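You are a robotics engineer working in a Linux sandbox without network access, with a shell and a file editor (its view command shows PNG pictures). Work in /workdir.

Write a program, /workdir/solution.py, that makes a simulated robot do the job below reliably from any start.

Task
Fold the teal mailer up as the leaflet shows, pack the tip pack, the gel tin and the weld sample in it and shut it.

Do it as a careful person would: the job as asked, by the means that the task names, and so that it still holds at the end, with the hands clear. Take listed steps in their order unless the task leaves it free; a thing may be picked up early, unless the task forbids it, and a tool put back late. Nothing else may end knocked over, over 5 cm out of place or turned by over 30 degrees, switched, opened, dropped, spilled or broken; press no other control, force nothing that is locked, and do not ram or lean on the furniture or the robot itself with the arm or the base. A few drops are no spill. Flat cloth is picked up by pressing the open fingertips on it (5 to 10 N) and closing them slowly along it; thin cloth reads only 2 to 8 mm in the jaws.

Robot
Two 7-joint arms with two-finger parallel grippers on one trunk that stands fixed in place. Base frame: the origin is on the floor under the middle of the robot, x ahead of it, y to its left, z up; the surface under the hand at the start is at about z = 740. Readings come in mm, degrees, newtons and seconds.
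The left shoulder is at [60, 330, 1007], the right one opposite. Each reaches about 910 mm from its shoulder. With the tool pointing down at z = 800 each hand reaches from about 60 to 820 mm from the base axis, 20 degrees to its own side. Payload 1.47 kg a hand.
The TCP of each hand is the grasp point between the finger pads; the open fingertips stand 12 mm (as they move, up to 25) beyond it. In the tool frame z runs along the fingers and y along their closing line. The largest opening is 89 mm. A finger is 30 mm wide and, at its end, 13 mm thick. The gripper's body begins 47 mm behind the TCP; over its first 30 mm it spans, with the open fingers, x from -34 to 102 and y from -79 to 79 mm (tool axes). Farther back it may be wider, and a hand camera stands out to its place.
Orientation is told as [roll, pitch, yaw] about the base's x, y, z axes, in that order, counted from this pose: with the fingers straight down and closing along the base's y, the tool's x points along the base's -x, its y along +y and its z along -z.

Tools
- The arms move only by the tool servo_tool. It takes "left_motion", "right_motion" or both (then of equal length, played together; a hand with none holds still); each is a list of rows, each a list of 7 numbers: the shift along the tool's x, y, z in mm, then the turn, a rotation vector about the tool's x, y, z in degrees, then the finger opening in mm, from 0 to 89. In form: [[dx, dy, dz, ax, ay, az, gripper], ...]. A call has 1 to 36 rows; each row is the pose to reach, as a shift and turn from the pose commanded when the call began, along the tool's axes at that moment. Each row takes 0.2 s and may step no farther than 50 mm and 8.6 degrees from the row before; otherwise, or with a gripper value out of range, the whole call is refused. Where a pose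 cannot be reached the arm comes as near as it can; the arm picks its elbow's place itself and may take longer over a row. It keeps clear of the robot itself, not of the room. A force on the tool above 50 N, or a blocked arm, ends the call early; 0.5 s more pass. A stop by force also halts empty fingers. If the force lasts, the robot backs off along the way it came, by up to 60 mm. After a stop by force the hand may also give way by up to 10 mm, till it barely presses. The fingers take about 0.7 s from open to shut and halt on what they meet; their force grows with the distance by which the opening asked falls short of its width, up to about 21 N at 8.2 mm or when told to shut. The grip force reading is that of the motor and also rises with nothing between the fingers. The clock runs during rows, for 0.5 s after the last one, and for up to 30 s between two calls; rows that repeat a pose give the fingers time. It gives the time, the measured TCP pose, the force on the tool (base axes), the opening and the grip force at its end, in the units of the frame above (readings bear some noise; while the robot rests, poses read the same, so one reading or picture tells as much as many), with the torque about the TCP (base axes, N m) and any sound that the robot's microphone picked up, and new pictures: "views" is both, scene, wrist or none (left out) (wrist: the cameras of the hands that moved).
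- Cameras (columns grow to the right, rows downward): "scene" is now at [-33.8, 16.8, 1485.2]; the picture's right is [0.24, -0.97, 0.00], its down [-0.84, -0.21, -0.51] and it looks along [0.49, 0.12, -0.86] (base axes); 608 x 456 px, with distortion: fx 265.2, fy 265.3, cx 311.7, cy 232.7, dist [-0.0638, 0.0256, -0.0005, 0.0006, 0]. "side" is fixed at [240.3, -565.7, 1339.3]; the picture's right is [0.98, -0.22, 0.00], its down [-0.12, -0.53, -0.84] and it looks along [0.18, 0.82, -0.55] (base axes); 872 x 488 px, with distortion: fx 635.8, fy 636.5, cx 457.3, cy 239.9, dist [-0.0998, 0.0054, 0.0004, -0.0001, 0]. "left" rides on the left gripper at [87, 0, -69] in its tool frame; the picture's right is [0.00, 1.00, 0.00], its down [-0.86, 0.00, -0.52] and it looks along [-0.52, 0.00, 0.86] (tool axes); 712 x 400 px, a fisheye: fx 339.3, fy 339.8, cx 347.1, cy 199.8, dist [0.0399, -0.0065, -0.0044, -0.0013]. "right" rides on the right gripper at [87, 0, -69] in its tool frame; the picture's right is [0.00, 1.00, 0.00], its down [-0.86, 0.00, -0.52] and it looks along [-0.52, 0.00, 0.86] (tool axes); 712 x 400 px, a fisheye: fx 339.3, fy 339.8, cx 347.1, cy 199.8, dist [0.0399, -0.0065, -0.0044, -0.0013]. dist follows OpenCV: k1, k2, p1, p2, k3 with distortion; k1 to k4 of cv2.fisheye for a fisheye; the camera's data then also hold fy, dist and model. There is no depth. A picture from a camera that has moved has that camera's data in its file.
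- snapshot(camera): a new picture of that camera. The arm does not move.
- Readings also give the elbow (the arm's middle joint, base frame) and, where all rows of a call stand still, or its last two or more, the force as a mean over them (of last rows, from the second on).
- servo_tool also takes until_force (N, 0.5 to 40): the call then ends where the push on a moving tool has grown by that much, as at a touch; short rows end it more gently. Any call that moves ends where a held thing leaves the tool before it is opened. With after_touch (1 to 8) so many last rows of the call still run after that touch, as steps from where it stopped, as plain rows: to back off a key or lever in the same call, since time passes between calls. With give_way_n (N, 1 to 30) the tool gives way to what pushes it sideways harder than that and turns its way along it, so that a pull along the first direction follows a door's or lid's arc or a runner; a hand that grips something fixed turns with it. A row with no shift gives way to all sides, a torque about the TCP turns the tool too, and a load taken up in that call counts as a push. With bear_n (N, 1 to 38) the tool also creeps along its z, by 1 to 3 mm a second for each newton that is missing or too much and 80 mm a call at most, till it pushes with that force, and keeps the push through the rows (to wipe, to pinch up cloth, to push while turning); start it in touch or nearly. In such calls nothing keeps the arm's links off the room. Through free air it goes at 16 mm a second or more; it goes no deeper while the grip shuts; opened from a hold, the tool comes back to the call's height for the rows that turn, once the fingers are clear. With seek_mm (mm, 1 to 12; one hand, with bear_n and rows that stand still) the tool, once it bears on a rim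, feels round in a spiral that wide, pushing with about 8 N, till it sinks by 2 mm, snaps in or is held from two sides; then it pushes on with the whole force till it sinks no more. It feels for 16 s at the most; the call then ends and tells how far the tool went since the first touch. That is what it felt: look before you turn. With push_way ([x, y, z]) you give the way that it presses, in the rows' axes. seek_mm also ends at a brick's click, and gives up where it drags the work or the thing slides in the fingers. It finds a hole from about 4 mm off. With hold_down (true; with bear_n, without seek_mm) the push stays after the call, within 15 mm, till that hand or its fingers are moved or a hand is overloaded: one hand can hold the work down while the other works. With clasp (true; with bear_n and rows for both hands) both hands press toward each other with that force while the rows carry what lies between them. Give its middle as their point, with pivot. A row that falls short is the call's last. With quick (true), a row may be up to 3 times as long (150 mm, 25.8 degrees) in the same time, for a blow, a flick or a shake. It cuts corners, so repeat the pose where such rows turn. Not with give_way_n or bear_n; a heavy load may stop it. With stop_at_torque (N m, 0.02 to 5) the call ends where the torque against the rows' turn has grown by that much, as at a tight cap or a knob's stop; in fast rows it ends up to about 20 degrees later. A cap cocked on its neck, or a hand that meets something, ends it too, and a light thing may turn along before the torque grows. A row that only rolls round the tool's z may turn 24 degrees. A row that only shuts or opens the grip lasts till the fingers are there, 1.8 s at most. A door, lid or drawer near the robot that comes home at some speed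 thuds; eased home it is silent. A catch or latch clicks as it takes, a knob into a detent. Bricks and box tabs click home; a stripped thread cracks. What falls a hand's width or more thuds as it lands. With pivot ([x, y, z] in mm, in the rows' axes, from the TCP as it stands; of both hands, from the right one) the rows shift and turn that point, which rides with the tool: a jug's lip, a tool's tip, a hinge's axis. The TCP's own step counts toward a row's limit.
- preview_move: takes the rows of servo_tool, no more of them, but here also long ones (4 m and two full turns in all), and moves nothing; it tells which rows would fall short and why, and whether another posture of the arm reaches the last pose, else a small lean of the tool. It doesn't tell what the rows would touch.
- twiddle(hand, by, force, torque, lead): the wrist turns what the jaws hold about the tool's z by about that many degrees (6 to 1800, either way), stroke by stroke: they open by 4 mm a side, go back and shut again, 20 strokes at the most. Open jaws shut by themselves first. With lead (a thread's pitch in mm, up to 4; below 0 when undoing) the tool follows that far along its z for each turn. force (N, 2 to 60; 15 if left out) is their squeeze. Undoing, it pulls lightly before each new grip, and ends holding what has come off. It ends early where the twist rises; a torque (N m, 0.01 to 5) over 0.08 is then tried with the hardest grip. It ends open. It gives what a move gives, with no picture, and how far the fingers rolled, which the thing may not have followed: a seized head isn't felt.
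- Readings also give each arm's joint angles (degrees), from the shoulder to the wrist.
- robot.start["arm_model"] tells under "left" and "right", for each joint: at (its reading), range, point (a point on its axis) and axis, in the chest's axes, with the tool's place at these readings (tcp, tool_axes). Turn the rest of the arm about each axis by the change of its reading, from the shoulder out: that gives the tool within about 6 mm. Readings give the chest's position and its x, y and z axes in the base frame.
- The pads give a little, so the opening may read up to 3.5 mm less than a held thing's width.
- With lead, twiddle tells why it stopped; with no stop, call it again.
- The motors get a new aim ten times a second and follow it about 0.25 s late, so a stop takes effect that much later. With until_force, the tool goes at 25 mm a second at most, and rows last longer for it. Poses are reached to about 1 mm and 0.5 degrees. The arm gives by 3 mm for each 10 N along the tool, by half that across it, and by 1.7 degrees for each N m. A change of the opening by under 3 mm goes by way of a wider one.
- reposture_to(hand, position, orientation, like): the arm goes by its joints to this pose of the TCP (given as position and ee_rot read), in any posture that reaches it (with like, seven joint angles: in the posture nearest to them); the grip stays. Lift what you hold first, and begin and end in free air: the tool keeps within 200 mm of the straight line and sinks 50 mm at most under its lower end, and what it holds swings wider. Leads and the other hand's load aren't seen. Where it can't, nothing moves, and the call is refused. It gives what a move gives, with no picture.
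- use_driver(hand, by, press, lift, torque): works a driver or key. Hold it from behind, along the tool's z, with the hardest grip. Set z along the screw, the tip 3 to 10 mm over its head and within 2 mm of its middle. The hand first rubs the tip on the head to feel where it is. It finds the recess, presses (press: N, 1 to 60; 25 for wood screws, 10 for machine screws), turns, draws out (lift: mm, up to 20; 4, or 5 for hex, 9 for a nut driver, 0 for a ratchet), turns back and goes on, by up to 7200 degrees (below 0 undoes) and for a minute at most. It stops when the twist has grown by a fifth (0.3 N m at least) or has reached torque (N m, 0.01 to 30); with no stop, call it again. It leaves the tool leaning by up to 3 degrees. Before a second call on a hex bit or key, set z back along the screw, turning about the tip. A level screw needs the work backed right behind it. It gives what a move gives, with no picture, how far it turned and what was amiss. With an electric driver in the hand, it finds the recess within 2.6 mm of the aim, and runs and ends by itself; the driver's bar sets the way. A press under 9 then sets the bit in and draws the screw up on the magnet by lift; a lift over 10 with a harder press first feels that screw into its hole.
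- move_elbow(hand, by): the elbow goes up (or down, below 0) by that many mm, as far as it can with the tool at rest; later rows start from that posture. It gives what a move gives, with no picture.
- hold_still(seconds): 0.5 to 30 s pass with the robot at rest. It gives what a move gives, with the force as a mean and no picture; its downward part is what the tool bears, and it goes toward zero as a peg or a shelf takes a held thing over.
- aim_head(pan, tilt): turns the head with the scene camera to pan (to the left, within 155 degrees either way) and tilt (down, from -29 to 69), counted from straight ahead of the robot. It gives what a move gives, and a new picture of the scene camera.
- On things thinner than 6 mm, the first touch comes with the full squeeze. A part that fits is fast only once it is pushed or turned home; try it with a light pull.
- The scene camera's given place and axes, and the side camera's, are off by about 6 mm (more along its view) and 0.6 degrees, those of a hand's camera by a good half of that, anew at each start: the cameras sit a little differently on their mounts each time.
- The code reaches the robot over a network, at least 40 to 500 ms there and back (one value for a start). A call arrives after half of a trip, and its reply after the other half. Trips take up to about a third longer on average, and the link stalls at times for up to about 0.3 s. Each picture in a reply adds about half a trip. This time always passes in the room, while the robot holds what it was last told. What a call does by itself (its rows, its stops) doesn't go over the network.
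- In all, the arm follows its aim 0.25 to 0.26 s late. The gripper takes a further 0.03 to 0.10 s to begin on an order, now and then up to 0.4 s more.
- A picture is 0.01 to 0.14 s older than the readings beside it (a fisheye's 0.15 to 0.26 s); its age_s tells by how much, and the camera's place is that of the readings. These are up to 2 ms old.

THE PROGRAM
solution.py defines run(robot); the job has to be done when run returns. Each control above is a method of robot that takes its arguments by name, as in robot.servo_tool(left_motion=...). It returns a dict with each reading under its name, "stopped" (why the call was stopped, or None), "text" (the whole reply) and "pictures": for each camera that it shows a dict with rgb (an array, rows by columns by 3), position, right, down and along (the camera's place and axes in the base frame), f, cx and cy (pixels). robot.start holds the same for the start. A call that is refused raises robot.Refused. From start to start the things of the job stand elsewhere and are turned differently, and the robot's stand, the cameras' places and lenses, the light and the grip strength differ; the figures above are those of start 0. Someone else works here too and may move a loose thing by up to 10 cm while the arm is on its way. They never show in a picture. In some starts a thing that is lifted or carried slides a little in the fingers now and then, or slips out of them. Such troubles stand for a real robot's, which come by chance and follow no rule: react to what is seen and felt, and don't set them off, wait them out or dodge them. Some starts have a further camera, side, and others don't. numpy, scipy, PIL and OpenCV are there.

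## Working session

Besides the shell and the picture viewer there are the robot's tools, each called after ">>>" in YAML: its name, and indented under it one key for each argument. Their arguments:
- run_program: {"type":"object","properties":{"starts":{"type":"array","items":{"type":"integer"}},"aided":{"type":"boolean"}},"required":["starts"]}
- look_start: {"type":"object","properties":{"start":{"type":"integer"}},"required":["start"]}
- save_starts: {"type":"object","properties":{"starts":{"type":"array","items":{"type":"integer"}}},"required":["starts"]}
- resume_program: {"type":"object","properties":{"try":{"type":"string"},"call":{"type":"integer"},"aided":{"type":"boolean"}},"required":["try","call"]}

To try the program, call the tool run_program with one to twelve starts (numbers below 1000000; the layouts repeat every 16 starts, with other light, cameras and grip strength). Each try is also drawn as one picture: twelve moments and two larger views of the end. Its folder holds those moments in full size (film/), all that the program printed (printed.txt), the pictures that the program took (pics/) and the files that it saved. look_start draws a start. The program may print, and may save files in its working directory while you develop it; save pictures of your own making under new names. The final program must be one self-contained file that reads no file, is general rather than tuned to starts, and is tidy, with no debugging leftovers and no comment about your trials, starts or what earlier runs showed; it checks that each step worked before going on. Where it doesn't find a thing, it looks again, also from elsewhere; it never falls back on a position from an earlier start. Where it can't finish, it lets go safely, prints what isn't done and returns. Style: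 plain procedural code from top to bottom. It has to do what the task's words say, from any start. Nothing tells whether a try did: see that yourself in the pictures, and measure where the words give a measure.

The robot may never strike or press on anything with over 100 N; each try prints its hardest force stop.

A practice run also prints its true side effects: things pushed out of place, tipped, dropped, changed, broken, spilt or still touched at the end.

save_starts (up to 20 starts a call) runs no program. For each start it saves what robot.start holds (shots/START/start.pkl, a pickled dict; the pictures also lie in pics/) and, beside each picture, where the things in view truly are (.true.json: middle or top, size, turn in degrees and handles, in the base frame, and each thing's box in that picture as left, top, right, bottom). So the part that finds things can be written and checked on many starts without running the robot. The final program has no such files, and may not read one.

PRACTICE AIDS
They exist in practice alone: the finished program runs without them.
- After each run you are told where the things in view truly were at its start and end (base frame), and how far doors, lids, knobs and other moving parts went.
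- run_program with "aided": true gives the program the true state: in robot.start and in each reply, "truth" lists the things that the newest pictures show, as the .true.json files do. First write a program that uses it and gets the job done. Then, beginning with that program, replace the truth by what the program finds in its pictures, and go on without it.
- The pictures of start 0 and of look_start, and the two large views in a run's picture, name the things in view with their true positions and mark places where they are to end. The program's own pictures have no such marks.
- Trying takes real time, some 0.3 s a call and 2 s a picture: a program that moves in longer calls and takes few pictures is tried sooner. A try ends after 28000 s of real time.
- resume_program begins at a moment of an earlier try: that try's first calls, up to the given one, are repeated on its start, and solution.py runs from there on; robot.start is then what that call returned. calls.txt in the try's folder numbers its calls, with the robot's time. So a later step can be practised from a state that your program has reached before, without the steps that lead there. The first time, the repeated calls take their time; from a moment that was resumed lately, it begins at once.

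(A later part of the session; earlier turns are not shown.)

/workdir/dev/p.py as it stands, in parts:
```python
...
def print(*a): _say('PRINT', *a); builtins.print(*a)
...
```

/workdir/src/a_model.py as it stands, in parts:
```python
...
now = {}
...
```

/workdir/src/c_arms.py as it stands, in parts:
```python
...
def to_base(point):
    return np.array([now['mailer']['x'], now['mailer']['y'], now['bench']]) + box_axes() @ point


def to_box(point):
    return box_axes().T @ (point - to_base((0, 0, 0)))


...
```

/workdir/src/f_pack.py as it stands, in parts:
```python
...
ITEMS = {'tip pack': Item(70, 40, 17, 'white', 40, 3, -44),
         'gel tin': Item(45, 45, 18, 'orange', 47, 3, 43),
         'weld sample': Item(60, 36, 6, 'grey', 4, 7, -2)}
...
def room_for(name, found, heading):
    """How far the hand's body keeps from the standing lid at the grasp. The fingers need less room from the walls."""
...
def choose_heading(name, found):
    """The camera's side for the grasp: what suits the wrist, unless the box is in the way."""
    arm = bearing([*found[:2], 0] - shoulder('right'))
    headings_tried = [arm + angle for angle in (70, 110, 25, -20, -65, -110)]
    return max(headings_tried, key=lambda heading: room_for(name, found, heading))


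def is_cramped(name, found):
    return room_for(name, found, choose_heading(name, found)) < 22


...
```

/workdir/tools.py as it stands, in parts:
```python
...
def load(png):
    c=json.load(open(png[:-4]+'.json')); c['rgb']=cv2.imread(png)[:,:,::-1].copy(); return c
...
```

```bash
cd /workdir && cat src/f_pack.py
```

```text
# ---------------------------------------------------------------- packing

# An item's face is what shows from above. `held` is its width in the fingers, `place` its u in the box.
Item = namedtuple('Item', 'length width face_height colour held grasp_height place')
ITEMS = {'tip pack': Item(70, 40, 17, 'white', 40, 3, -44),
         'gel tin': Item(45, 45, 18, 'orange', 47, 3, 43),
         'weld sample': Item(60, 36, 6, 'grey', 4, 7, -2)}
FLOOR_U = np.arange(-76, 77, 2)


def match_item(item, view, allowed):
    """The best score of the item's face, with bare bench around it, among the allowed cells; and its x, y and yaw."""
    warmth, brightness, redness = colours(view, item.face_height)
    teal = from_above(view, 'teal', item.face_height) > 0.6
    grey = np.clip((0.62 - warmth) / 0.15, 0, 1) * (brightness > 0.2) * ~teal
    white = grey * ((brightness > 0.95) | (warmth < -0.5))
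    orange = np.clip(2 * redness - 1.8, 0, 1) * np.clip(2 * warmth - 3.4, 0, 1)
    face_map = np.float32({'orange': orange, 'grey': grey, 'white': white}[item.colour])
    bare = np.float32((warmth > 0.62) & (warmth < 1.5) | teal & cells_near(to_base((0, 0, 0)), 200))
    offsets = CELL * np.stack(np.meshgrid(np.arange(-19, 20), np.arange(-19, 20), [0]), -1)[:, :, 0]
    best = (0, None)
    for yaw in np.arange(0., 180, 3 if item.length > item.width else 180):
        along, across, _ = np.moveaxis(abs(offsets @ turn(UP, yaw)), -1, 0)
        outside = np.maximum(along - item.length / 2, across - item.width / 2)
        if item.length == item.width:
            outside = np.hypot(along, across) - item.width / 2
        inside, ring = np.float32(np.clip([0.5 - outside / CELL, 2 - abs(outside - 11) / CELL], 0, 1))
        filled, clear = cv2.filter2D(face_map, -1, inside / inside.sum()), cv2.filter2D(bare, -1, ring / ring.sum())
        score = allowed * filled * clear ** 2
        if score.max() > best[0]:
            best = (score.max(), np.r_[CELLS.reshape(-1, 3)[score.argmax(), :2], yaw])
    return best


def cells_near(place, distance):
    return np.linalg.norm(CELLS[..., :2] - place[:2], axis=-1) < distance


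def spot_item(name, camera, near=None):
    """The item's x, y and yaw if the camera shows it outside the box. Near its last place a fainter match will do."""
    region, least = (cells_near(shoulder('right'), 800), 0.45) if near is None else (cells_near(near, 45), 0.15)
    score, found = match_item(ITEMS[name], take_views(camera)[0], region & ~cells_near(to_base((0, 0, 0)), 90))
    return found if score > least else None


def find_item(name):
    """Look for the item from the head and the parked hands, then from places over the bench."""
    for camera, place in (('scene', None), ('right', None), ('left', None),
                          ('right', (360, -60)), ('right', (520, -60)), ('right', (450, -300))):
        if place:
            hover(camera, Pose(np.array([*place, now['bench'] + 260]), upright(0), 89))
        found = spot_item(name, camera)
        if found is not None:
            return found
    raise Failed(f'the {name} is not to be seen')


def grasp_pose(name, found, heading, height):
    """The right hand over the item, closing across its width. It leans back if the item lies far out."""
    item, middle = ITEMS[name], np.array([*found[:2], now['bench']])
    if item.length > item.width:
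        heading += wrap(2 * (found[2] - heading)) / 2
    reach, opening = middle - shoulder('right'), max(item.held + 26, 66)
    axes = turn(np.cross(reach, UP), np.clip((np.hypot(*reach[:2]) - 665) / 4.3, 0, 15)) @ upright(heading)
    tips = middle + UP * (item.grasp_height + height + abs(axes[2, 0]) * 13 + abs(axes[2, 1]) * opening / 2)
    return Pose(tips - tip_reach(item.held) * axes[:, 2], axes, opening)


def room_for(name, found, heading):
    """How far the hand's body keeps from the standing lid at the grasp. The fingers need less room from the walls."""
    pose = grasp_pose(name, found, heading, 0)
    body = [(0, -80), (0, -40), (0, 40), (0, 80), (-30, 0), (50, 0), (100, 0)]
    u, v, _ = np.transpose([to_box(pose.tcp + pose.axes @ [x, y, -70]) for x, y in body])
    fingers = np.array([to_box(pose.tcp + pose.axes @ [x, y, 0])[:2] for x in (-15, 15) for y in (-50, 50)])
    from_lid, from_walls = np.hypot(np.maximum(abs(u) - 132, 0), v - 57), np.max(abs(fingers) - [96, 55], 1)
    return min(35, from_lid.min(), from_walls.min() + 20)


def choose_heading(name, found):
    """The camera's side for the grasp: what suits the wrist, unless the box is in the way."""
    arm = bearing([*found[:2], 0] - shoulder('right'))
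    headings_tried = [arm + angle for angle in (70, 110, 25, -20, -65, -110)]
    return max(headings_tried, key=lambda heading: room_for(name, found, heading))


def is_cramped(name, found):
    return room_for(name, found, choose_heading(name, found)) < 22


def slide_clear(name, found):
    """Press the shut fingertips on an item that lies too near the box, and slide it to the right."""
    u, v, _ = to_box([*found[:2], now['bench']])
    way = 20
    while is_cramped(name, found + box_axes() @ [way, 0, 0]):
        way += 10
    side = 1 if v > 57 else -1
    axes = leaning(35, 15 * side, (0, side, 0))
    above = tips_at((u + 3, v, 35), axes)
    hover('right', above._replace(tcp=above.tcp - 110 * axes[:, 2]))
    move('right', above, step=15)
    require(nudge('right', -35 * UP, step=3, until_force=4), f'the {name} is not to be felt')
    bear('right', 6)
    nudge('right', (way + 25, 0, 0), step=5)
    nudge('right', 20 * UP, (60, 0, 100))
    park('right')


def holds(name):
    require(max(2, ITEMS[name].held - 7) < gap('right') < ITEMS[name].held + 3, f'the {name} is not in the fingers')


def pick(name):
    """Come down on the item in steps and look at each one, since someone may move it."""
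    found = find_item(name)
    if is_cramped(name, found):
        slide_clear(name, found)
        found = find_item(name)
        require(not is_cramped(name, found), f'the {name} lies too near the box')
    heading = choose_heading(name, found)
    hover('right', grasp_pose(name, found, heading, 110), 230)
    for height in (70, 30, 25):
        before, found = found, spot_item(name, 'right', found)
        require(found is not None and np.hypot(*(found - before)[:2]) < 25, f'the {name} has moved')
        heading = headings('right', now['right'])[1]
        move('right', grasp_pose(name, found, heading, height))
    require(not move('right', grasp_pose(name, found, heading, 0), step=5, until_force=6), f'a finger met the {name}')
    grip('right', 0, 0)
    holds(name)
    now['picked at'] = now['right']
    nudge('right', 85 * UP, step=20)
    holds(name)


def lay_in(name):
    """Lay the held item on a free part of the base.

    The hand goes round the lid's wing, comes in from the right and leans away from the nearer side wall.
    """
    item = ITEMS[name]
    place = min(range(-44, 44),
                key=lambda u: now['covered'][abs(FLOOR_U - u) < item.width / 2 + 3].sum() + 8 * abs(u - item.place))
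    lean = np.interp(place, [-44, -2, 43], [12, 4, -12])

    def over_place(height, opening=0):
        axes = leaning(np.interp(height, [20, 45], [lean, 6]), -4, FRONT)
        u = place + min(height, 20) * np.tan(np.radians(lean))
        return tips_at((u, -1, CARD + item.grasp_height + height), axes, item.held)._replace(opening=opening)

    nudge('right', (max(0, 250 - to_box(now['right'].tcp)[0]), 0, 0))
    travel('right', tips_at((250, -10, 90), leaning(0, 0, FRONT)))
    holds(name)
    locate(take_views(*HANDS))
    travel('right', over_place(85))
    look()
    holds(name)
    lowest = 2 + 0.4 * abs(lean)
    move('right', *(over_place(height) for height in (45, 20, lowest)), step=5, spin=3, until_force=5)
    holds(name)
    height = to_box(now['right'].tcp)[2] - to_box(over_place(lowest).tcp)[2] + lowest
    require(height < 30, f'the {name} does not go into the box')
    grip('right', item.held + 7, item.held + 7)
    del now['picked at']
    move('right', *(over_place(max(z, height), item.held + 7) for z in (20, 45, 100)), step=15)


def has_arrived(name):
    """Look into the box: whether more of the base is covered now, by about the item's size."""
    axes = leaning(10, -10, FRONT)
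    travel('right', tips_at((0, -20, 130), axes, 89))
    view = take_views('right')[0]
    locate([view])
    floor = np.array([[to_base((u, v, 10)) for u in FLOOR_U] for v in range(-24, 43, 2)])
    wall = np.array([[to_base((u, 50, z)) for u in range(-60, 61, 4)] for z in range(25, 50, 4)])
    floor_hue, wall_hue = (sample(view['hue'], project(view, points)) for points in (floor, wall))
    covered = 4 * np.sum(floor_hue < 0.55 * np.median(wall_hue), 0)
    move('right', tips_at((250, -20, 130), axes, 89))
    arrived = np.sum(covered - now['covered']) > 0.35 * ITEMS[name].length * ITEMS[name].width
    if arrived:
        now['covered'] = covered
    return arrived


def pack(name):
    if name in now['tried']:
        hover('right', tips_at((250, -20, 130), leaning(10, -10, FRONT), 89))
        if has_arrived(name):
            return
        park('right')
    pick(name)
    now['tried'].add(name)
    lay_in(name)
    require(has_arrived(name), f'the {name} is not in the box')


# ---------------------------------------------------------------- shutting

def fold_wing(hand):
    """Sweep a wing of the standing lid round to the front and pinch it against the lid."""
    s, other, wing = SIDE[hand], OTHER[hand], f'{hand} lid wing'
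    axes = leaning(45 * s, 0, outward(hand))

    def pad(u, v, opening=58):
        """The front pad at v from the lid."""
        return pad_at((s * u, on_panel('lid', 0, 158)[1] + 1 + v, 108), axes, opening, FRONT, -15)

    def push(angle):
        cos, sin = np.cos(np.radians(angle)), np.sin(np.radians(angle))
        radius, thickness = np.interp(angle, [60, 100], [42, 40]), np.interp(angle, [0, 45, 89, 91], [13, 7, 7, 0])
        return pad(82 + radius * cos + 1.4 * sin, thickness - radius * sin + 1.4 * cos)

    hover(other, shifted(wall_pinch(other, -12, 130, 30), 70 * outward(other) + 15 * FRONT))
    hover(hand, shifted(pad(142, 24), 40 * UP), 220)
    look('back wall', 'lid', wing)
    pinch_wall(other, -12)
    look('back wall', 'lid')
    move(hand, pad(140, 22), pad(124, 20))
    move(hand, *(push(angle) for angle in range(10, 121, 10)))
    move(hand, pad(54, -30, 45), pad(52, -22, 28), pad(52, -14, 16), pad(52, -12, 14), pad(52, -12, 14))
    wait(2)
    move(hand, pad(52, -22, 30), pad(56, -34, 50), pad(70, -44, 62), pad(95, -44, 62),
         shifted(pad(145, -44, 62), 40 * UP), step=20)
    leave_wall(other)
    now['mailer'][wing] = 94
    look(wing, 'back wall', 'lid')
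    stands(wing, 80)


LID_HINGE = np.array([0, 53.5, 59.3])


def on_lid(u, slope, short=0.):
    """A point of the lid, `short` from the tuck flap's crease, with the lid open by `slope`."""
    return polar(LID_HINGE, FRONT, slope, 99.6 - short) + [u, 0, 0]


def back_stop(v, height=30):
    """The left hand's open fingers as a stop behind the back wall, their front at v."""
    axes = leaning(-28, 35, -FRONT)
    front = min((box_axes().T @ axes @ [x, y, 0])[1] for x in (-15, 15) for y in (-48, 48))
    return tips_at((-15, v - front, height), axes, 89)


def crease_tuck():
    """Take the tuck flap at its corner and bend it to the front."""
    slope = lid_slope() - 2

    def holding(bend, opening=0, back=0):
        axes = turn(box_axes()[:, 0], 90 - slope + bend) @ leaning(45, 0, (-1, 0, 0))
        pose = tips_at(polar(on_lid(42, slope), FRONT, slope - bend, 29), axes, opening)
        return pose._replace(tcp=pose.tcp - back * axes[:, 2])

    first = now['mailer']['tuck flap']
    hover('right', holding(first, 40, 80))
    move('right', holding(first, 40), step=15)
    move('right', *(holding(first, opening) for opening in (15, 0, 0, 0)))
    require(1.2 < gap('right') < 7, 'the tuck flap is not in the fingers')
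    move('right', *(holding(bend) for bend in np.linspace(first, 90, 19)))
    wait(2)
    move('right', *(holding(bend) for bend in (80, 70, 60, 52)),
         holding(52, 15), holding(52, 30), holding(52, 30), holding(52, 30, 80))
    now['mailer']['tuck flap'] = 50


def rolled(roll):
    return turn(box_axes()[:, 0], roll) @ leaning(15, 0, (-1, 0, 0))


def astride(slope, bend, roll, radius):
    """The front finger on the tuck flap, at this radius, and the rear one on the lid, so that both angles are held."""
    front = polar(polar(on_lid(15, slope), FRONT, slope - bend, radius), FRONT, slope - bend + 90, CARD / 2)
    return pad_at(front, rolled(roll), 32, FRONT, -15)


def rear_finger(slope, short, roll, opening):
    return pad_at(polar(on_lid(15, slope, short), FRONT, slope + 90, CARD / 2), rolled(roll), opening, -FRONT, -15)


def lid_slope():
    return 180 - now['mailer']['back wall'] - now['mailer']['lid']


def bend_tuck_in():
    """Bring the lid to half open with its tuck flap bent well in, whether it stands or has sunk."""
    def stages():
        slope = lid_slope()
        if slope > 72:
            return ((89, 55, -5, 31), (86, 70, -5, 30), (83, 82, -5, 30), (80, 92, -8, 30),
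                    (74, 100, -10, 29), (66, 106, -7, 28), (57, 112, -2, 27))
        return (slope, 55, 15, 30), (slope, 70, 20, 30), (44, 85, 20, 29), (45, 100, 15, 27)

    hover('right', shifted(astride(*stages()[0]), 70 * UP))
    move('left', back_stop(50), step=3)
    look('back wall', 'lid', 'tuck flap')
    # The back wall now lies against the left hand, which tells its place better than the pictures.
    x, y, _ = to_base(FRONT * (box_axes().T @ (back_stop(54).tcp - measured('left').tcp))[1])
    now['mailer'].update(x=x, y=y)
    stands('tuck flap', 30)
    move('right', shifted(astride(*stages()[0]), 15 * UP), step=15)
    move('right', *(astride(*stage) for stage in stages()), step=6)


def steer_tuck_down():
    """Lower the lid till the tuck flap is behind the front wall. If it meets the wall, it is bent farther."""
    move('right', astride(46, 117, 5, 25), step=6)
    give = (0, (now['right'].tcp - measured('right').tcp) @ box_axes()[:, 1], 0)
    for bend in (121, 131):
        move('right', shifted(astride(36, bend, 12, 24), give), step=6)
        way = shifted(astride(26, bend, 18, 23), give), shifted(astride(18, bend - 5, 21, 22), give)
        if not move('right', *way, step=4, until_force=10):
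            return
    raise Failed('the tuck flap meets the front wall')


def shut_lid():
    """Crease the tuck flap, steer it in behind the front wall and press the lid down."""
    behind = tips_at((-75, 125, 140), leaning(-28, 10, -FRONT), 89)
    hover('right', tips_at((170, -20, 200), leaning(25, 0, FRONT), 89))
    hover('left', behind, 260, 45)
    look('back wall', 'lid', 'tuck flap')
    move('left', back_stop(95, 90), back_stop(70))
    move('left', back_stop(55), step=8)
    look('back wall', 'lid', 'tuck flap')
    if now['mailer']['tuck flap'] < 30 and lid_slope() > 72:
        crease_tuck()
    if lid_slope() > 18:
        bend_tuck_in()
        steer_tuck_down()
        move('right', *(rear_finger(*stage) for stage in ((14, 32, 15, 38), (13, 32, 7, 48), (12, 31, 0, 58))), step=4)
    else:
        hover('right', shifted(rear_finger(11, 30, 0, 70), 30 * UP))
    move('right', *(rear_finger(slope, short, 0, 70) for slope, short in ((11, 30), (6, 27), (2, 26))), step=4)
    bear('right', 8)
    wait(2)
    pressed_to = to_box(measured('right').tcp)[2] - tip_reach(70)
    nudge('right', 20 * UP, step=5)
    nudge('right', 120 * UP)
    move('left', back_stop(75, 45), back_stop(95, 90), behind)
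    lid, tuck = (90, 88) if pressed_to < 65 else (50, 45)
    now['mailer'].update({'back wall': 90, 'lid': lid, 'tuck flap': tuck})
    wait(3)
    look('lid')
    stands('lid', 78)
    require(pressed_to < 66, 'the lid does not go down')
```

```bash
cd /workdir && cat src/g_run.py && cat dev/slip.py && cat dev/p.py && cat mk
```

```text
# ---------------------------------------------------------------- the job

def let_go():
    """Put back what is carried, open the fingers a little and draw low hands back along their fingers."""
    place = now.pop('picked at', None)
    if place and gap('right') > 2:
        with suppress(Failed):
            travel('right', shifted(place, 25 * UP), 240)
            move('right', place, step=5, until_force=4)
    for hand in HANDS:
        now[hand] = measured(hand)
        if now[hand].tcp[2] < now['bench'] + 280:
            with suppress(Failed):
                grip(hand, *[min(89, gap(hand) + 12)] * 2)
                move(hand, now[hand]._replace(tcp=now[hand].tcp - 60 * now[hand].axes[:, 2]), step=15)


def achieve(aim, step, *arguments):
    """Do a step from the parked hands. If it fails, let go, see how things stand and try again."""
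    now['clicks'] = 0
    for attempt in range(4):
        try:
            park(*HANDS)
            if attempt and step is not survey:
                look_afresh()
            return step(*arguments)
        except (Failed, now['robot'].Refused) as trouble:
            print(f'Trouble with {aim}: {trouble}.')
            let_go()
    raise Failed(aim)


def run(robot):
    now.update(robot=robot, reply=robot.start, mailer=dict.fromkeys(POSE, 0.), bench=740.,
               clicks=0, locked=set(), tried=set(), covered=np.zeros(len(FLOOR_U)))
    for hand in HANDS:
        now[hand] = Pose(None, None, min(89., gap(hand)))
        now[hand] = measured(hand)
    try:
        achieve('finding the blank', survey)
        achieve('bringing the blank to hand', place_blank)
        achieve('raising the front wall', raise_front)
        achieve('folding the front wall', fold_front)
        achieve('folding the back wall', fold_back)
        achieve('turning the right ears in', fold_ears, 'right')
        achieve('turning the left ears in', fold_ears, 'left')
        achieve('squaring the walls', square_walls)
        achieve('folding the left wall', fold_side, 'left')
        achieve('folding the right wall', fold_side, 'right')
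        for name in ITEMS:
            achieve(f'packing the {name}', pack, name)
        achieve("folding the lid's right wing", fold_wing, 'right')
        achieve("folding the lid's left wing", fold_wing, 'left')
        achieve('shutting the lid', shut_lid)
        print('The mailer is folded, packed and shut.')
    except Failed as aim:
        print(f'Not done: {aim}, and whatever comes after it.')
    with suppress(Failed):
        park(*HANDS)



import random
_lay_in = lay_in; _forced = set()
def lay_in(name):
    if name in _forced: return _lay_in(name)
    _forced.add(name); item = ITEMS[name]
    rng = random.Random(str(now['robot'].start['pictures']['scene']['position']) + name)
    kind = rng.choice(['drop', 'near']); v = rng.choice([-45, -10, 25, 55, 90, 110])
    others = [to_box(np.array(_D['truth'][n]['centre'], float))[:2] for n in ITEMS if n != name and n in _D['truth']]
    if any(np.hypot(*(p - [u, v])) < 85 for p in others for u in (230, 180) if p[0] > 100): kind = 'drop'
    nudge('right', (max(0, 250 - to_box(now['right'].tcp)[0]), 0, 0))
    travel('right', tips_at((250, -10, 90), leaning(0, 0, FRONT)))
    holds(name); del now['picked at']
    if kind == 'drop':
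        u = rng.choice([u for u in (125, 105, 85, 65, 45, 20, -5) if u > item.place])
        _say('FORCE drop', name, u)
        travel('right', tips_at((u, -4, 90), leaning(4, -2, FRONT)))
        grip('right', item.held + 15); wait(1); grip('right', 0)
    else:
        yaw = rng.uniform(-60, 60); ext = abs(np.cos(np.radians(yaw))) * item.width / 2 + abs(np.sin(np.radians(yaw))) * item.length / 2 if item.length > item.width else 23
        u = 97 + ext + rng.uniform(2, 12) if v < 100 else rng.uniform(60, 120)
        _say('FORCE near', name, round(u), v, round(yaw))
        axes = turn(UP, yaw) @ leaning(0, 0, FRONT)
        travel('right', tips_at((230, v, 90), axes)); move('right', tips_at((230, v, item.grasp_height + 2), axes, item.held)._replace(opening=0), step=8, until_force=5)
        grip('right', item.held + 12); nudge('right', 80 * UP)
        side = 1 if v > 57 else -1; axes = leaning(35, 15 * side, (0, side, 0))
        hover('right', tips_at((230, v, 40), axes)); nudge('right', -40 * UP, step=3, until_force=4); bear('right', 6)
        nudge('right', (u - 230, 0, 0), step=5); nudge('right', 20 * UP, (90, 0, 100))
    raise Failed('forced')
_arrived = has_arrived
def has_arrived(name):
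    r = _arrived(name); _say('ARRIVED', name, r, {n[:3]: (to_box(np.array(t['centre'], float)).round().astype(int).tolist(), round(wrap(t['yaw'] - now['mailer']['yaw'])), t['tilt']) for n, t in _D['truth'].items() if n in ITEMS}); return r

# ======== development patch
import pickle, sys, time, builtins
np.set_printoptions(precision=1, suppress=True, linewidth=220)
_LOG = open('log.txt', 'w', buffering=1)
def _say(*a): _LOG.write(' '.join(str(x) for x in a) + '\n')
def print(*a): _say('PRINT', *a); builtins.print(*a)
_D = {'truth': {}, 'seen': {}, 'n': 0, 't0': time.time()}
def _truth(reply):
    for t in reply.get('truth') or []: _D['truth'][t['name']] = t
def _true_state():
    T = _D['truth']
    if 'teal mailer' not in T: return None
    m = T['teal mailer']; k = 51.5 * (1 - np.cos(np.radians(m['tilt'])))
    return {n: T.get('teal mailer ' + n, {}).get('now', 0.) for n in PANELS} | dict(x=m['centre'][0] + np.sin(np.radians(m['yaw'])) * k, y=m['centre'][1] - np.cos(np.radians(m['yaw'])) * k, yaw=m['yaw'], base=m['tilt'])
def _changes():
    s = _true_state() or {}; out = []
    for k, v in s.items():
        if abs(v - _D['seen'].get(k, 0)) > 1.2: _D['seen'][k] = v; out.append('%s:%d' % (k, round(v)))
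    return ', '.join(out)
_note = note
def note(reply): _truth(reply); return _note(reply)
def _caller():
    f = sys._getframe(2); names = []
    while f and f.f_code.co_name != 'run':
        if f.f_code.co_name not in ('move', 'play', 'wrapped', '<lambda>', 'nudge', 'grip', '_play', 'both', 'repeat'): names.append(f.f_code.co_name)
        f = f.f_back
    return '<'.join(names[:2])
_play = play
def play(ways, *a, **k):
    try: return _play(ways, *a, **k)
    finally:
        r = now['reply']; extra = ' | '.join(l for l in r['text'].split('\n') if not l.startswith(('clock', 'left_', 'right_', 'chest', 'head')) and 'joints allow' not in l and l.strip())
        for h in ways:
            p = measured(h); q = np.round(r[h + '_joint angles']).astype(int); tip = p.tcp + p.axes[:, 2] * tip_reach(p.opening)
            lim = np.array(now['robot'].start['arm_model'][h]['range']); near = min((q - lim[:, 0]).min(), (lim[:, 1] - q).min()) < 6
            _say('%.0f' % r['clock'], _caller(), h[0], np.round(to_box(tip)).astype(int), 'F', np.round(force_on(h)).astype(int), 'g', gap(h), *(['gf%.0f' % r[h + '_grip_force']] if r[h + '_grip_force'] > 2 else []), 'e%.1f' % np.linalg.norm(p.tcp - now[h].tcp), _changes(), ('LIM %s' % q) if near else '', extra[:200])
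_hover = hover
def hover(hand, *a, **k):
    _hover(hand, *a, **k); _say('  posture', hand, np.round(now['reply'][hand + '_joint angles']).astype(int))
def take_views(*cameras):
    wait(.5); pics = {}
    for c in cameras:
        r = now['robot'].snapshot(camera=c); _truth(r); pics[c] = r['pictures'][c]
    _D['n'] += 1; name = 'v%04d_%s' % (now['reply']['clock'], _caller().replace('<', '-'))
    pickle.dump(dict(pics={c: dict(p, rgb=cv2.imencode('.png', p['rgb'])[1]) for c, p in pics.items()}, true=_true_state(), truth=_D['truth'], belief=dict(now['mailer']), mount=dict(now['mount']), bench=now['bench'],
                     hands={h: tuple(measured(h)) for h in HANDS}, args=_D.get('args')), open(name + '.pkl', 'wb'))
    return [view_of(c, p) for c, p in pics.items()]
def _error():
    t, m = _true_state(), now['mailer']
    return '' if t is None else 'err %s %s' % (np.array([m['x'] - t['x'], m['y'] - t['y'], wrap(m['yaw'] - t['yaw'])]), {n: round(m[n] - t[n]) for n in PANELS if abs(m[n] - t[n]) > 6})
def _checkpoint(name):
    wait(.5); keep = {k: tuple(v) if k in HANDS else v for k, v in now.items() if k not in ('robot', 'reply', 'views')}
    pickle.dump(dict(keep, clock=now['reply']['clock'], truth=_D['truth']), open('cp_%s.pkl' % name, 'wb')); _say('== checkpoint', name, now['reply']['clock'], 'real %.0f' % (time.time() - _D['t0']), _error())
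def _stage(f):
    def wrapped(*a):
        name = '_'.join([f.__name__] + [str(x).replace(' ', '') for x in a])
        if _D.get('done'): return
        if 'RESUME' in globals() and not _D.get('resumed'):
            if name == RESUME[0]:
                import base64; d = pickle.loads(base64.b64decode(min(RESUME[1], key=lambda c: abs(c[0] - now['robot'].start['clock']))[1])); _D['truth'] = d.pop('truth'); now.update(d); _D['resumed'] = True
                for h in HANDS: now[h] = Pose(*now[h])
            return
        f(*a); _checkpoint(name)
        if name == globals().get('UNTIL'): _D['done'] = True
    return wrapped
_achieve = achieve
def achieve(aim, step, *a):
    def f(*a): _achieve(aim, step, *a)
    f.__name__ = step.__name__; _stage(f)(*a)
_choose = choose_work_place
def choose_work_place():
    g = _choose(); _say('GOAL', {k: round(float(v)) for k, v in g.items()}); return g

_locate = locate
def locate(views, folds=(), *a):
    t0 = time.time()
    try: _locate(views, folds, *a)
    finally: _say('  look', _caller(), _error(), 'mis %.2f' % mismatch(views, now['mailer']), {f: round(now['mailer'][f]) for f in folds[:4]}, '%.0fs' % (time.time() - t0))
_look = look
def look(*folds): _D['args'] = folds; _look(*folds)
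_spot = spot_item
def spot_item(name, *a):
    p = _spot(name, *a); t = _D['truth'].get(name); _say('  item', name, a[0], p, t and (t['centre'], t['yaw'], t['tilt']), 'score %.2f' % _D['score']); return p
_match = match_item
def match_item(*a):
    r = _match(*a); _D['score'] = r[0]; return r
#!/bin/bash
cd /workdir; printf '%s\n' "$(cat src/*.py "${@/#/dev/}")" > solution.py; python3 -m py_compile solution.py
```

```bash
cd /workdir && cat src/c_arms.py
```

```text
# ---------------------------------------------------------------- arms

Pose = namedtuple('Pose', 'tcp axes opening')
FINGERS_DOWN = np.diag([-1., 1., -1.])


def note(reply):
    now['reply'] = reply
    now['clicks'] += len(re.findall('heard.*click', reply['text']))
    return reply


def wait(seconds):
    note(now['robot'].hold_still(seconds=seconds))


def measured(hand):
    turned = Rotation.from_euler('xyz', now['reply'][hand + '_ee_rot'], degrees=True).as_matrix()
    return Pose(np.array(now['reply'][hand + '_position']), turned @ FINGERS_DOWN, now[hand].opening)


def force_on(hand):
    """The force on the tool in the mailer's axes."""
    return box_axes().T @ now['reply'][hand + '_contact_force']


def gap(hand):
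    return now['reply'][hand + '_grip_width']


def turn_between(a, b):
    return Rotation.from_matrix(a.axes.T @ b.axes).as_rotvec(degrees=True)


def play(ways, step=40., spin=8., **options):
    """Take the hands through their lists of poses together, in rows of at most step mm and spin degrees."""
    rows = {hand: [now[hand]] for hand in ways}
    for goals in zip(*ways.values()):
        legs = [(rows[hand][-1], goal) for hand, goal in zip(ways, goals)]
        count = max(max(np.linalg.norm(b.tcp - a.tcp) / step, np.linalg.norm(turn_between(a, b)) / spin)
                    for a, b in legs)
        count = max(1, int(np.ceil(count - 1e-6)))
        for hand, (a, b) in zip(ways, legs):
            for t in np.arange(1, count + 1) / count:
                turned = Rotation.from_rotvec(t * turn_between(a, b), degrees=True).as_matrix()
                rows[hand].append(Pose(a.tcp + t * (b.tcp - a.tcp), a.axes @ turned,
                                       a.opening + t * (b.opening - a.opening)))
    for first in range(1, len(rows[hand]), 36):
        parts = {hand: rows[hand][first:first + 36] for hand in ways}
        motions = {hand + '_motion': [[*(now[hand].axes.T @ (row.tcp - now[hand].tcp)).tolist(),
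                                       *turn_between(now[hand], row).tolist(), float(np.clip(row.opening, 0, 89))]
                                      for row in part] for hand, part in parts.items()}
        reply = note(now['robot'].servo_tool(**motions, **options))
        stop, short = reply['stopped'], 'out of reach' in reply['text']
        for hand, part in parts.items():
            now[hand] = part[-1]
            if stop or short:
                now[hand] = measured(hand)
                miss = np.linalg.norm(now[hand].tcp - part[-1].tcp) + np.linalg.norm(turn_between(now[hand], part[-1]))
                if not stop and miss > 12:
                    raise OutOfReach(f'the {hand} hand cannot reach its place')
        if stop and 'held thing' in stop:
            row = int(re.search(r'row (\d+)', stop).group(1))
            return play({hand: rows[hand][min(first + row, len(rows[hand]) - 1):] for hand in ways}, 48, 8.4, **options)
        if stop:
            require('as much as was asked' in stop, stop)
            return True
    return False


def move(hand, *poses, **options):
    """Move one hand through the poses; tells whether an `until_force` touch ended the move."""
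    return play({hand: poses}, **options)


def grip(hand, *openings):
    move(hand, *(now[hand]._replace(opening=opening) for opening in openings))


def shifted(pose, shift, opening=None):
    """The pose moved along the mailer's axes."""
    return Pose(pose.tcp + box_axes() @ shift, pose.axes, pose.opening if opening is None else opening)


def nudge(hand, *shifts, **options):
    return move(hand, *(shifted(now[hand], shift) for shift in shifts), **options)


def settle(hand):
    """Take out what the arm misses of its commanded place."""
    goal = now[hand].tcp
    for _ in range(3):
        miss = goal - measured(hand).tcp
        if np.linalg.norm(miss) < 0.6:
            break
        move(hand, now[hand]._replace(tcp=now[hand].tcp + miss))


def bear(hand, force, tolerance=2.):
    """Lower or raise the hand till it presses down with this force."""
    stiffness = 3.5
    for _ in range(5):
        before = force_on(hand)[2]
        if abs(force - before) < tolerance:
            break
        sink = np.clip((force - before) / stiffness, -5, 4)
        nudge(hand, (0, 0, -sink))
        if min(before, force_on(hand)[2]) > 2 and abs(sink) > 0.8:
            stiffness = np.clip((force_on(hand)[2] - before) / sink, 1.2, 6)


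def shoulder(hand):
    return np.array([60., -330. * SIDE[hand], 1007.])


def upright(heading):
    """Fingers down, with the camera's side toward this bearing."""
    return turn(UP, heading + 180) @ FINGERS_DOWN


def tilt_to(fingers):
    """The shortest turn from straight down to this direction."""
    axis = np.cross(-UP, fingers) + [1e-12, 0, 0]
    return turn(axis, np.degrees(np.arctan2(np.linalg.norm(axis), -fingers[2])))


def headings(hand, pose):
    """Bearings of the wrist from the shoulder and of the camera's side, at most half a turn apart."""
    arm = bearing(pose.tcp - 247 * pose.axes[:, 2] - shoulder(hand))
    return arm, arm + wrap(bearing(tilt_to(pose.axes[:, 2]).T @ pose.axes[:, 0]) - arm)


def raised(pose, height):
    return pose._replace(tcp=np.maximum(pose.tcp, [-np.inf, -np.inf, now['bench'] + height]))


def travel(hand, goal, over=0.):
    """Go up to a height over the bench, across and down, turning the way that the wrist allows."""
    a, b = raised(now[hand], over), raised(goal, over)
    first, last = headings(hand, a)[1], headings(hand, b)[1]
    way = []
    for t in np.linspace(0, 1, int(abs(last - first) // 45) + 2)[1:-1]:
        axes = tilt_to((1 - t) * a.axes[:, 2] + t * b.axes[:, 2]) @ upright(first + t * (last - first))
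        way.append(Pose(a.tcp + t * (b.tcp - a.tcp), axes, a.opening + t * (b.opening - a.opening)))
    move(hand, a, *way, b, goal)


def arm_at(hand, joints):
    """The TCP, the tool's axes and the joints' places at these joint angles."""
    start = now['robot'].start
    model, places = start['arm_model'][hand], []
    axes, origin = np.transpose(start['chest axes']), np.array(start['chest position'])
    for axis, point, reading, angle in zip(model['axis'], model['point'], model['at'], joints):
        places.append(origin + axes @ point)
        axes = axes @ turn(axis, angle - reading)
        origin = places[-1] - axes @ point
    return origin + axes @ model['tcp'], axes @ np.transpose(model['tool_axes']), places


def joints_for(hand, pose, elbow):
    """Joint angles that reach the pose with the elbow up and swung outward by `elbow` degrees.

    The shoulder can take each posture in two ways; the right arm gets the one that lets it stretch out.
    """
    def misfit(joints):
        tcp, axes, places = arm_at(hand, joints)
        reach, upper_arm = places[5] - places[0], places[3] - places[0]
        side = np.cross(UP, reach)
        swing = np.degrees(np.arctan2(upper_arm @ side, upper_arm @ np.cross(reach, side) / np.linalg.norm(reach)))
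        return np.r_[tcp - pose.tcp, 3 * turn_between(pose, Pose(tcp, axes, 0)), 0.1 * (swing + SIDE[hand] * elbow)]

    arm, camera = headings(hand, pose)
    low, high = np.transpose(now['robot'].start['arm_model'][hand]['range'])
    guess = np.clip([SIDE[hand] * arm, 15, 0, 120, 0, 45, SIDE[hand] * (arm - camera)], low + 3, high - 3)
    joints = least_squares(misfit, guess, bounds=(low + 2, high - 2), max_nfev=40).x
    twin = np.r_[wrap(joints[0] + 180), -joints[1], wrap(joints[2] + 180), joints[3:]]
    if hand == 'right':
        return joints if joints[1] > 0 else twin
    return min(joints, twin, key=lambda option: max(abs(option[0]), abs(option[2])))


def hover(hand, goal, over=290., elbow=None):
    """Rise, swing the arm into a good posture above the goal and come down to it."""
    elbow = {'left': 5, 'right': 25}[hand] if elbow is None else elbow
    start, above = raised(now[hand], over), raised(goal, over)
    try:
        move(hand, start, start._replace(opening=goal.opening))
    except OutOfReach:
        nearer = start.tcp + 100 * turn(UP, bearing(shoulder(hand) - start.tcp))[:, 0]
        move(hand, Pose(nearer, start.axes, goal.opening))
    try:
        note(now['robot'].reposture_to(
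            hand=hand, position=above.tcp.tolist(), like=joints_for(hand, above, elbow).tolist(),
            orientation=Rotation.from_matrix(above.axes @ FINGERS_DOWN).as_euler('xyz', degrees=True).tolist()))
        now[hand] = measured(hand)
        require(not now['reply']['stopped'], now['reply']['stopped'])
    except now['robot'].Refused:
        pass
    travel(hand, goal, over)


def park(*hands):
    """Put the hands high up at their own sides, with their cameras looking across the bench."""
    for hand in hands:
        place = np.array([400., 130. - 330. * SIDE[hand], now['bench'] + 340])
        if np.linalg.norm(now[hand].tcp - place) > 5:
            hover(hand, Pose(place, upright(-90 * SIDE[hand]), 89), elbow=20)


# ---------------------------------------------------------------- poses in the mailer's frame

def box_axes():
    return turn(UP, now['mailer']['yaw'])


def to_base(point):
    return np.array([now['mailer']['x'], now['mailer']['y'], now['bench']]) + box_axes() @ point


def to_box(point):
    return box_axes().T @ (point - to_base((0, 0, 0)))


def leaning(toward_u, toward_v, camera):
    """Tool axes with the wrist leaning by these angles and the camera on the given side."""
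    z = -np.array([np.tan(np.radians(toward_u)), np.tan(np.radians(toward_v)), 1])
    z /= np.linalg.norm(z)
    y = np.cross(z, camera)
    y /= np.linalg.norm(y)
    return box_axes() @ np.column_stack([np.cross(y, z), y, z])


def tip_reach(opening):
    """How far the fingertips stand beyond the TCP."""
    return np.sqrt(55 ** 2 - (opening / 2 - 8.1) ** 2) - 29.7


def tips_at(point, axes, opening=0., offset=(0, 0, 0)):
    """The pose that puts the middle of the fingertips, or a place offset from it in tool axes, at the point."""
    return Pose(to_base(point) - axes @ np.add(offset, [0, 0, tip_reach(opening)]), axes, opening)


def pad_at(point, axes, opening, side, along=0.):
    """The pose that puts the pad's end of the finger on the given side at the point."""
    return tips_at(point, axes, opening, (along, np.sign(axes[:, 1] @ box_axes() @ side) * opening / 2, 0))


def push_at(point, axes, way):
    """The pose in which the shut fingertips, pushing along `way`, touch a panel whose middle plane is at the point."""
    x, y, _ = abs(axes.T @ box_axes() @ way)
    return tips_at(point - np.multiply(way, 15 * x + 7 * y + CARD / 2), axes)


def face(hinge, flat, angle, radius):
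    """A point on the outer face of a panel that is folded up by the angle."""
    return polar(polar(hinge, flat, angle, radius), flat, angle - 90, CARD / 2)
```

```bash
cd /workdir && python3 - <<'E'
import re
p='src/f_pack.py'; s=open(p).read()
s=s.replace("""    body = [(0, -80), (0, -40), (0, 40), (0, 80), (-30, 0), (50, 0), (100, 0)]
""","""    body = [(0, y) for y in range(-80, 81, 20)] + [(x, 0) for x in range(-30, 101, 26)]
""")
open(p,'w').write(s)
E
./mk; ls runs | tail -25; ls runs/069* | head -5; ls runs/069*/ | head -60; cat vv.py
```

```text
067_start119
067_start120
067_start121
067_start123
067_start124
067_start125
067_start126
068_start128
068_start129
068_start130
068_start131
068_start132
068_start133
068_start134
068_start135
068_start136
068_start137
068_start138
068_start139
069_start134
069_start135
069_start140
069_start141
069_start142
069_start143
runs/069_start134:
calls.txt
cp_fold_back.pkl
cp_fold_ears_left.pkl
cp_fold_ears_right.pkl
runs/069_start134/:
calls.txt
cp_fold_back.pkl
cp_fold_ears_left.pkl
cp_fold_ears_right.pkl
cp_fold_front.pkl
cp_fold_side_left.pkl
cp_fold_side_right.pkl
cp_fold_wing_left.pkl
cp_fold_wing_right.pkl
cp_pack_geltin.pkl
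cp_pack_tippack.pkl
cp_pack_weldsample.pkl
cp_place_blank.pkl
cp_raise_front.pkl
cp_shut_lid.pkl
cp_square_walls.pkl
cp_survey.pkl
film
film.png
log.txt
pics
printed.txt
solution.py
v0018_find_blank-survey.pkl
v0049_find_blank-survey.pkl
v0066_survey-achieve.pkl
v0073_survey-achieve.pkl
v0081_survey-achieve.pkl
v0097_survey-achieve.pkl
v0104_survey-achieve.pkl
v0111_survey-achieve.pkl
v0122_choose_work_place-choose_work_place.pkl
v0137_place_blank-achieve.pkl
v0178_place_blank-achieve.pkl
v0211_look-look.pkl
v0268_look-look.pkl
v0303_look-look.pkl
v0314_look-look.pkl
v0343_look-look.pkl
v0377_look-look.pkl
v0390_look-look.pkl
v0432_look-look.pkl
v0462_look-look.pkl
v0495_look-look.pkl
v0526_look-look.pkl
v0565_look-look.pkl
v0597_look-look.pkl
v0628_look-look.pkl
v0662_look-look.pkl
v0698_look-look.pkl
v0729_look-look.pkl
v0742_look-look.pkl
v0786_look-look.pkl
v0829_look-look.pkl
v0863_look-look.pkl
v0875_look-look.pkl
v0919_look-look.pkl
v0967_look-look.pkl
v0988_spot_item-spot_item.pkl
import pickle,glob,time,sys,os
exec(''.join(open(f).read() for f in sorted(glob.glob('/workdir/src/*.py'))))
np.set_printoptions(precision=1,suppress=True,linewidth=200)
def loadv(f,mount=None):
    d=pickle.load(open(f,'rb')); now['bench']=d['bench']; now['mount']=mount or d['mount']; now['mailer']=dict(d['belief'])
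    for h in HANDS: now[h]=Pose(*d['hands'][h])
    d['views']=[view_of(c,dict(p,rgb=cv2.imdecode(p['rgb'],1))) for c,p in d['pics'].items()]; return d
def rundir(r,s): return glob.glob('/workdir/runs/%03d_start%d'%(r,s))[0]
def cp(r,s,name): return pickle.load(open(rundir(r,s)+'/cp_%s.pkl'%name,'rb'))
def draw(view,state,k=1.):
    im=cv2.resize(view['rgb'][:,:,::-1],None,fx=k,fy=k,interpolation=cv2.INTER_CUBIC); fr=panel_frames(state); pl,px,_=seen_edges(view,folded_edges(fr)); vis=in_sight(view,fr,pl); hit=np.zeros(len(px)); hit[nearest_edges(view,fr,3)[0]]=1; px=px[vis]; hit=hit[vis]
    for p,h in zip(px,hit):
        if abs(p).max()<900: cv2.circle(im,tuple(int(x) for x in (p+.5)*k),1,(0,255,255) if h>.3 else (255,0,255),-1)
    return im
def grid(ims,cols,out='/workdir/tmp/a.png'):
    ims=[cv2.cvtColor(i,cv2.COLOR_GRAY2BGR) if i.ndim==2 else i for i in ims]
    h=max(i.shape[0] for i in ims); w=max(i.shape[1] for i in ims); ims=[cv2.copyMakeBorder(i,0,h-i.shape[0],0,w-i.shape[1],0) for i in ims]
    while len(ims)%cols: ims.append(ims[0]*0)
    cv2.imwrite(out,np.vstack([np.hstack(ims[i:i+cols]) for i in range(0,len(ims),cols)]))
def label(im,t): im=np.ascontiguousarray(im); cv2.putText(im,str(t),(4,14),0,.45,(255,255,0),1); return im
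def mapim(a): return np.ascontiguousarray(np.swapaxes(a,0,1)[::-1,::-1])
```

```bash
cd /workdir && cat > tmp/room.py <<'E'
exec(open('/workdir/vv.py').read())
for f in sorted(glob.glob('/workdir/runs/06[6-9]*/cp_fold_side_right.pkl')):
    d=pickle.load(open(f,'rb')); now['mailer']=d['mailer']; now['bench']=d['bench']; out=[]
    for n in ITEMS:
        t=d['truth'][n]; found=np.r_[t['centre'][:2],t['yaw']]
        out.append('%s %s %.0f'%(n[:3],to_box([*found[:2],740])[:2].round(),room_for(n,found,choose_heading(n,found))))
    print(f.split('/')[3],out)
for n,yaw in (('gel tin',0),('tip pack',45),('tip pack',0),('weld sample',90)):
    print(n,yaw)
    for v in range(150,-100,-15):
        print('%4d'%v,''.join('#' if is_cramped(n,np.r_[to_base((u,v,0))[:2],yaw+now['mailer']['yaw']]) else '.' for u in range(0,260,10)))
E
python3 tmp/room.py 2>&1 | cut -c1-150
```

```text
066_start100 ['tip [352. 168.] 35', 'gel [476. 185.] 35', 'wel [349. 355.] 35']
066_start101 ['tip [334.  23.] 35', 'gel [252. 108.] 35', 'wel [301. 212.] 35']
066_start102 ['tip [377.  33.] 35', 'gel [215. 226.] 35', 'wel [337. 184.] 35']
066_start103 ['tip [240. 286.] 35', 'gel [371.  58.] 35', 'wel [282. 207.] 35']
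066_start104 ['tip [111. 283.] 35', 'gel [258. 341.] 35', 'wel [282. 146.] 35']
066_start106 ['tip [338. 133.] 35', 'gel [271. 213.] 35', 'wel [200. 298.] 35']
066_start108 ['tip [313.  64.] 35', 'gel [226. 195.] 35', 'wel [283. 337.] 35']
066_start109 ['tip [215. 289.] 35', 'gel [224. 135.] 35', 'wel [287.   2.] 35']
066_start111 ['tip [302.  43.] 35', 'gel [254. 312.] 35', 'wel [192. 167.] 35']
066_start96 ['tip [286.  21.] 35', 'gel [176. 200.] 35', 'wel [237. 281.] 35']
066_start97 ['tip [359. 122.] 35', 'gel [441. 191.] 35', 'wel [302. 202.] 35']
066_start99 ['tip [322. 238.] 35', 'gel [447.  38.] 35', 'wel [374. 150.] 35']
067_start104 ['tip [127. 274.] 35', 'gel [277. 326.] 35', 'wel [292. 130.] 35']
067_start114 ['tip [369. 177.] 35', 'gel [233. 230.] 35', 'wel [419.   8.] 35']
067_start115 ['tip [317. 242.] 35', 'gel [446.  44.] 35', 'wel [371. 155.] 35']
067_start116 ['tip [340. 210.] 35', 'gel [464. 232.] 35', 'wel [330. 396.] 35']
067_start117 ['tip [332.  27.] 35', 'gel [250. 111.] 35', 'wel [298. 215.] 35']
067_start119 ['tip [207. 285.] 35', 'gel [351.  64.] 35', 'wel [255. 209.] 35']
067_start120 ['tip [115. 277.] 35', 'gel [262. 334.] 35', 'wel [285. 139.] 35']
067_start121 ['tip [300.   3.] 35', 'gel [351.  80.] 35', 'wel [243. 241.] 35']
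067_start123 ['tip [462. -12.] 35', 'gel [369.  68.] 35', 'wel [346. -21.] 35']
067_start124 ['tip [349.  30.] 35', 'gel [277. 171.] 35', 'wel [350. 304.] 35']
067_start125 ['tip [247. 264.] 35', 'gel [244. 110.] 35', 'wel [297. -28.] 35']
067_start126 ['tip [401. 122.] 35', 'gel [272.  91.] 35', 'wel [332. 263.] 35']
069_start134 ['tip [354.  46.] 35', 'gel [181. 229.] 35', 'wel [306. 194.] 35']
069_start135 ['tip [238. 295.] 35', 'gel [377.  72.] 35', 'wel [284. 218.] 35']
069_start140 ['tip [340.  43.] 35', 'gel [262. 181.] 35', 'wel [330. 318.] 35']
069_start141 ['tip [219. 285.] 35', 'gel [224. 131.] 35', 'wel [284.  -4.] 35']
069_start142 ['tip [355. 160.] 35', 'gel [239. 114.] 35', 'wel [274. 295.] 35']
069_start143 ['tip [301.  31.] 35', 'gel [260. 301.] 35', 'wel [194. 158.] 35']
gel tin 0
 150 ..........................
 135 ..........................
 120 ..........................
 105 ############..............
  90 ################..........
  75 #################.........
  60 #################.........
  45 #################.........
  30 ################..........
  15 ###############...........
   0 ###############...........
 -15 ###############...........
 -30 ##########................
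 -45 #########.................
 -60 #########.................
 -75 ######....................
 -90 ..........................
tip pack 45
 150 ..........................
 135 #########.................
 120 ##########................
 105 ############..............
  90 ##################........
  75 ##################........
  60 #################.........
  45 ##################........
  30 ####################......
  15 #####################.....
   0 ######################....
 -15 #####################.....
 -30 ###############...........
 -45 ###############...........
 -60 ###############...........
 -75 ###############...........
 -90 #############.............
tip pack 0
 150 ###############...........
 135 ################..........
 120 ################..........
 105 ################..........
  90 ################..........
  75 ##################........
  60 ###################.......
  45 ###################.......
  30 ################..........
  15 ################..........
   0 ################..........
 -15 ################..........
 -30 ################..........
 -45 ############.#............
 -60 ############..............
 -75 ############..............
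 -90 ############..............
weld sample 90
 150 ..........................
 135 ..........................
 120 ..........................
 105 ###############...........
  90 ################..........
  75 #######################...
  60 ########################..
  45 ########################..
  30 ################..........
  15 ################..........
   0 ###############...........
 -15 ###############...........
 -30 ###############...........
 -45 ###############...........
 -60 ###############...........
 -75 ..........................
 -90 ..........................
```

```bash
cd /workdir && ./mk p.py slip.py
```

```text
(no output)
```

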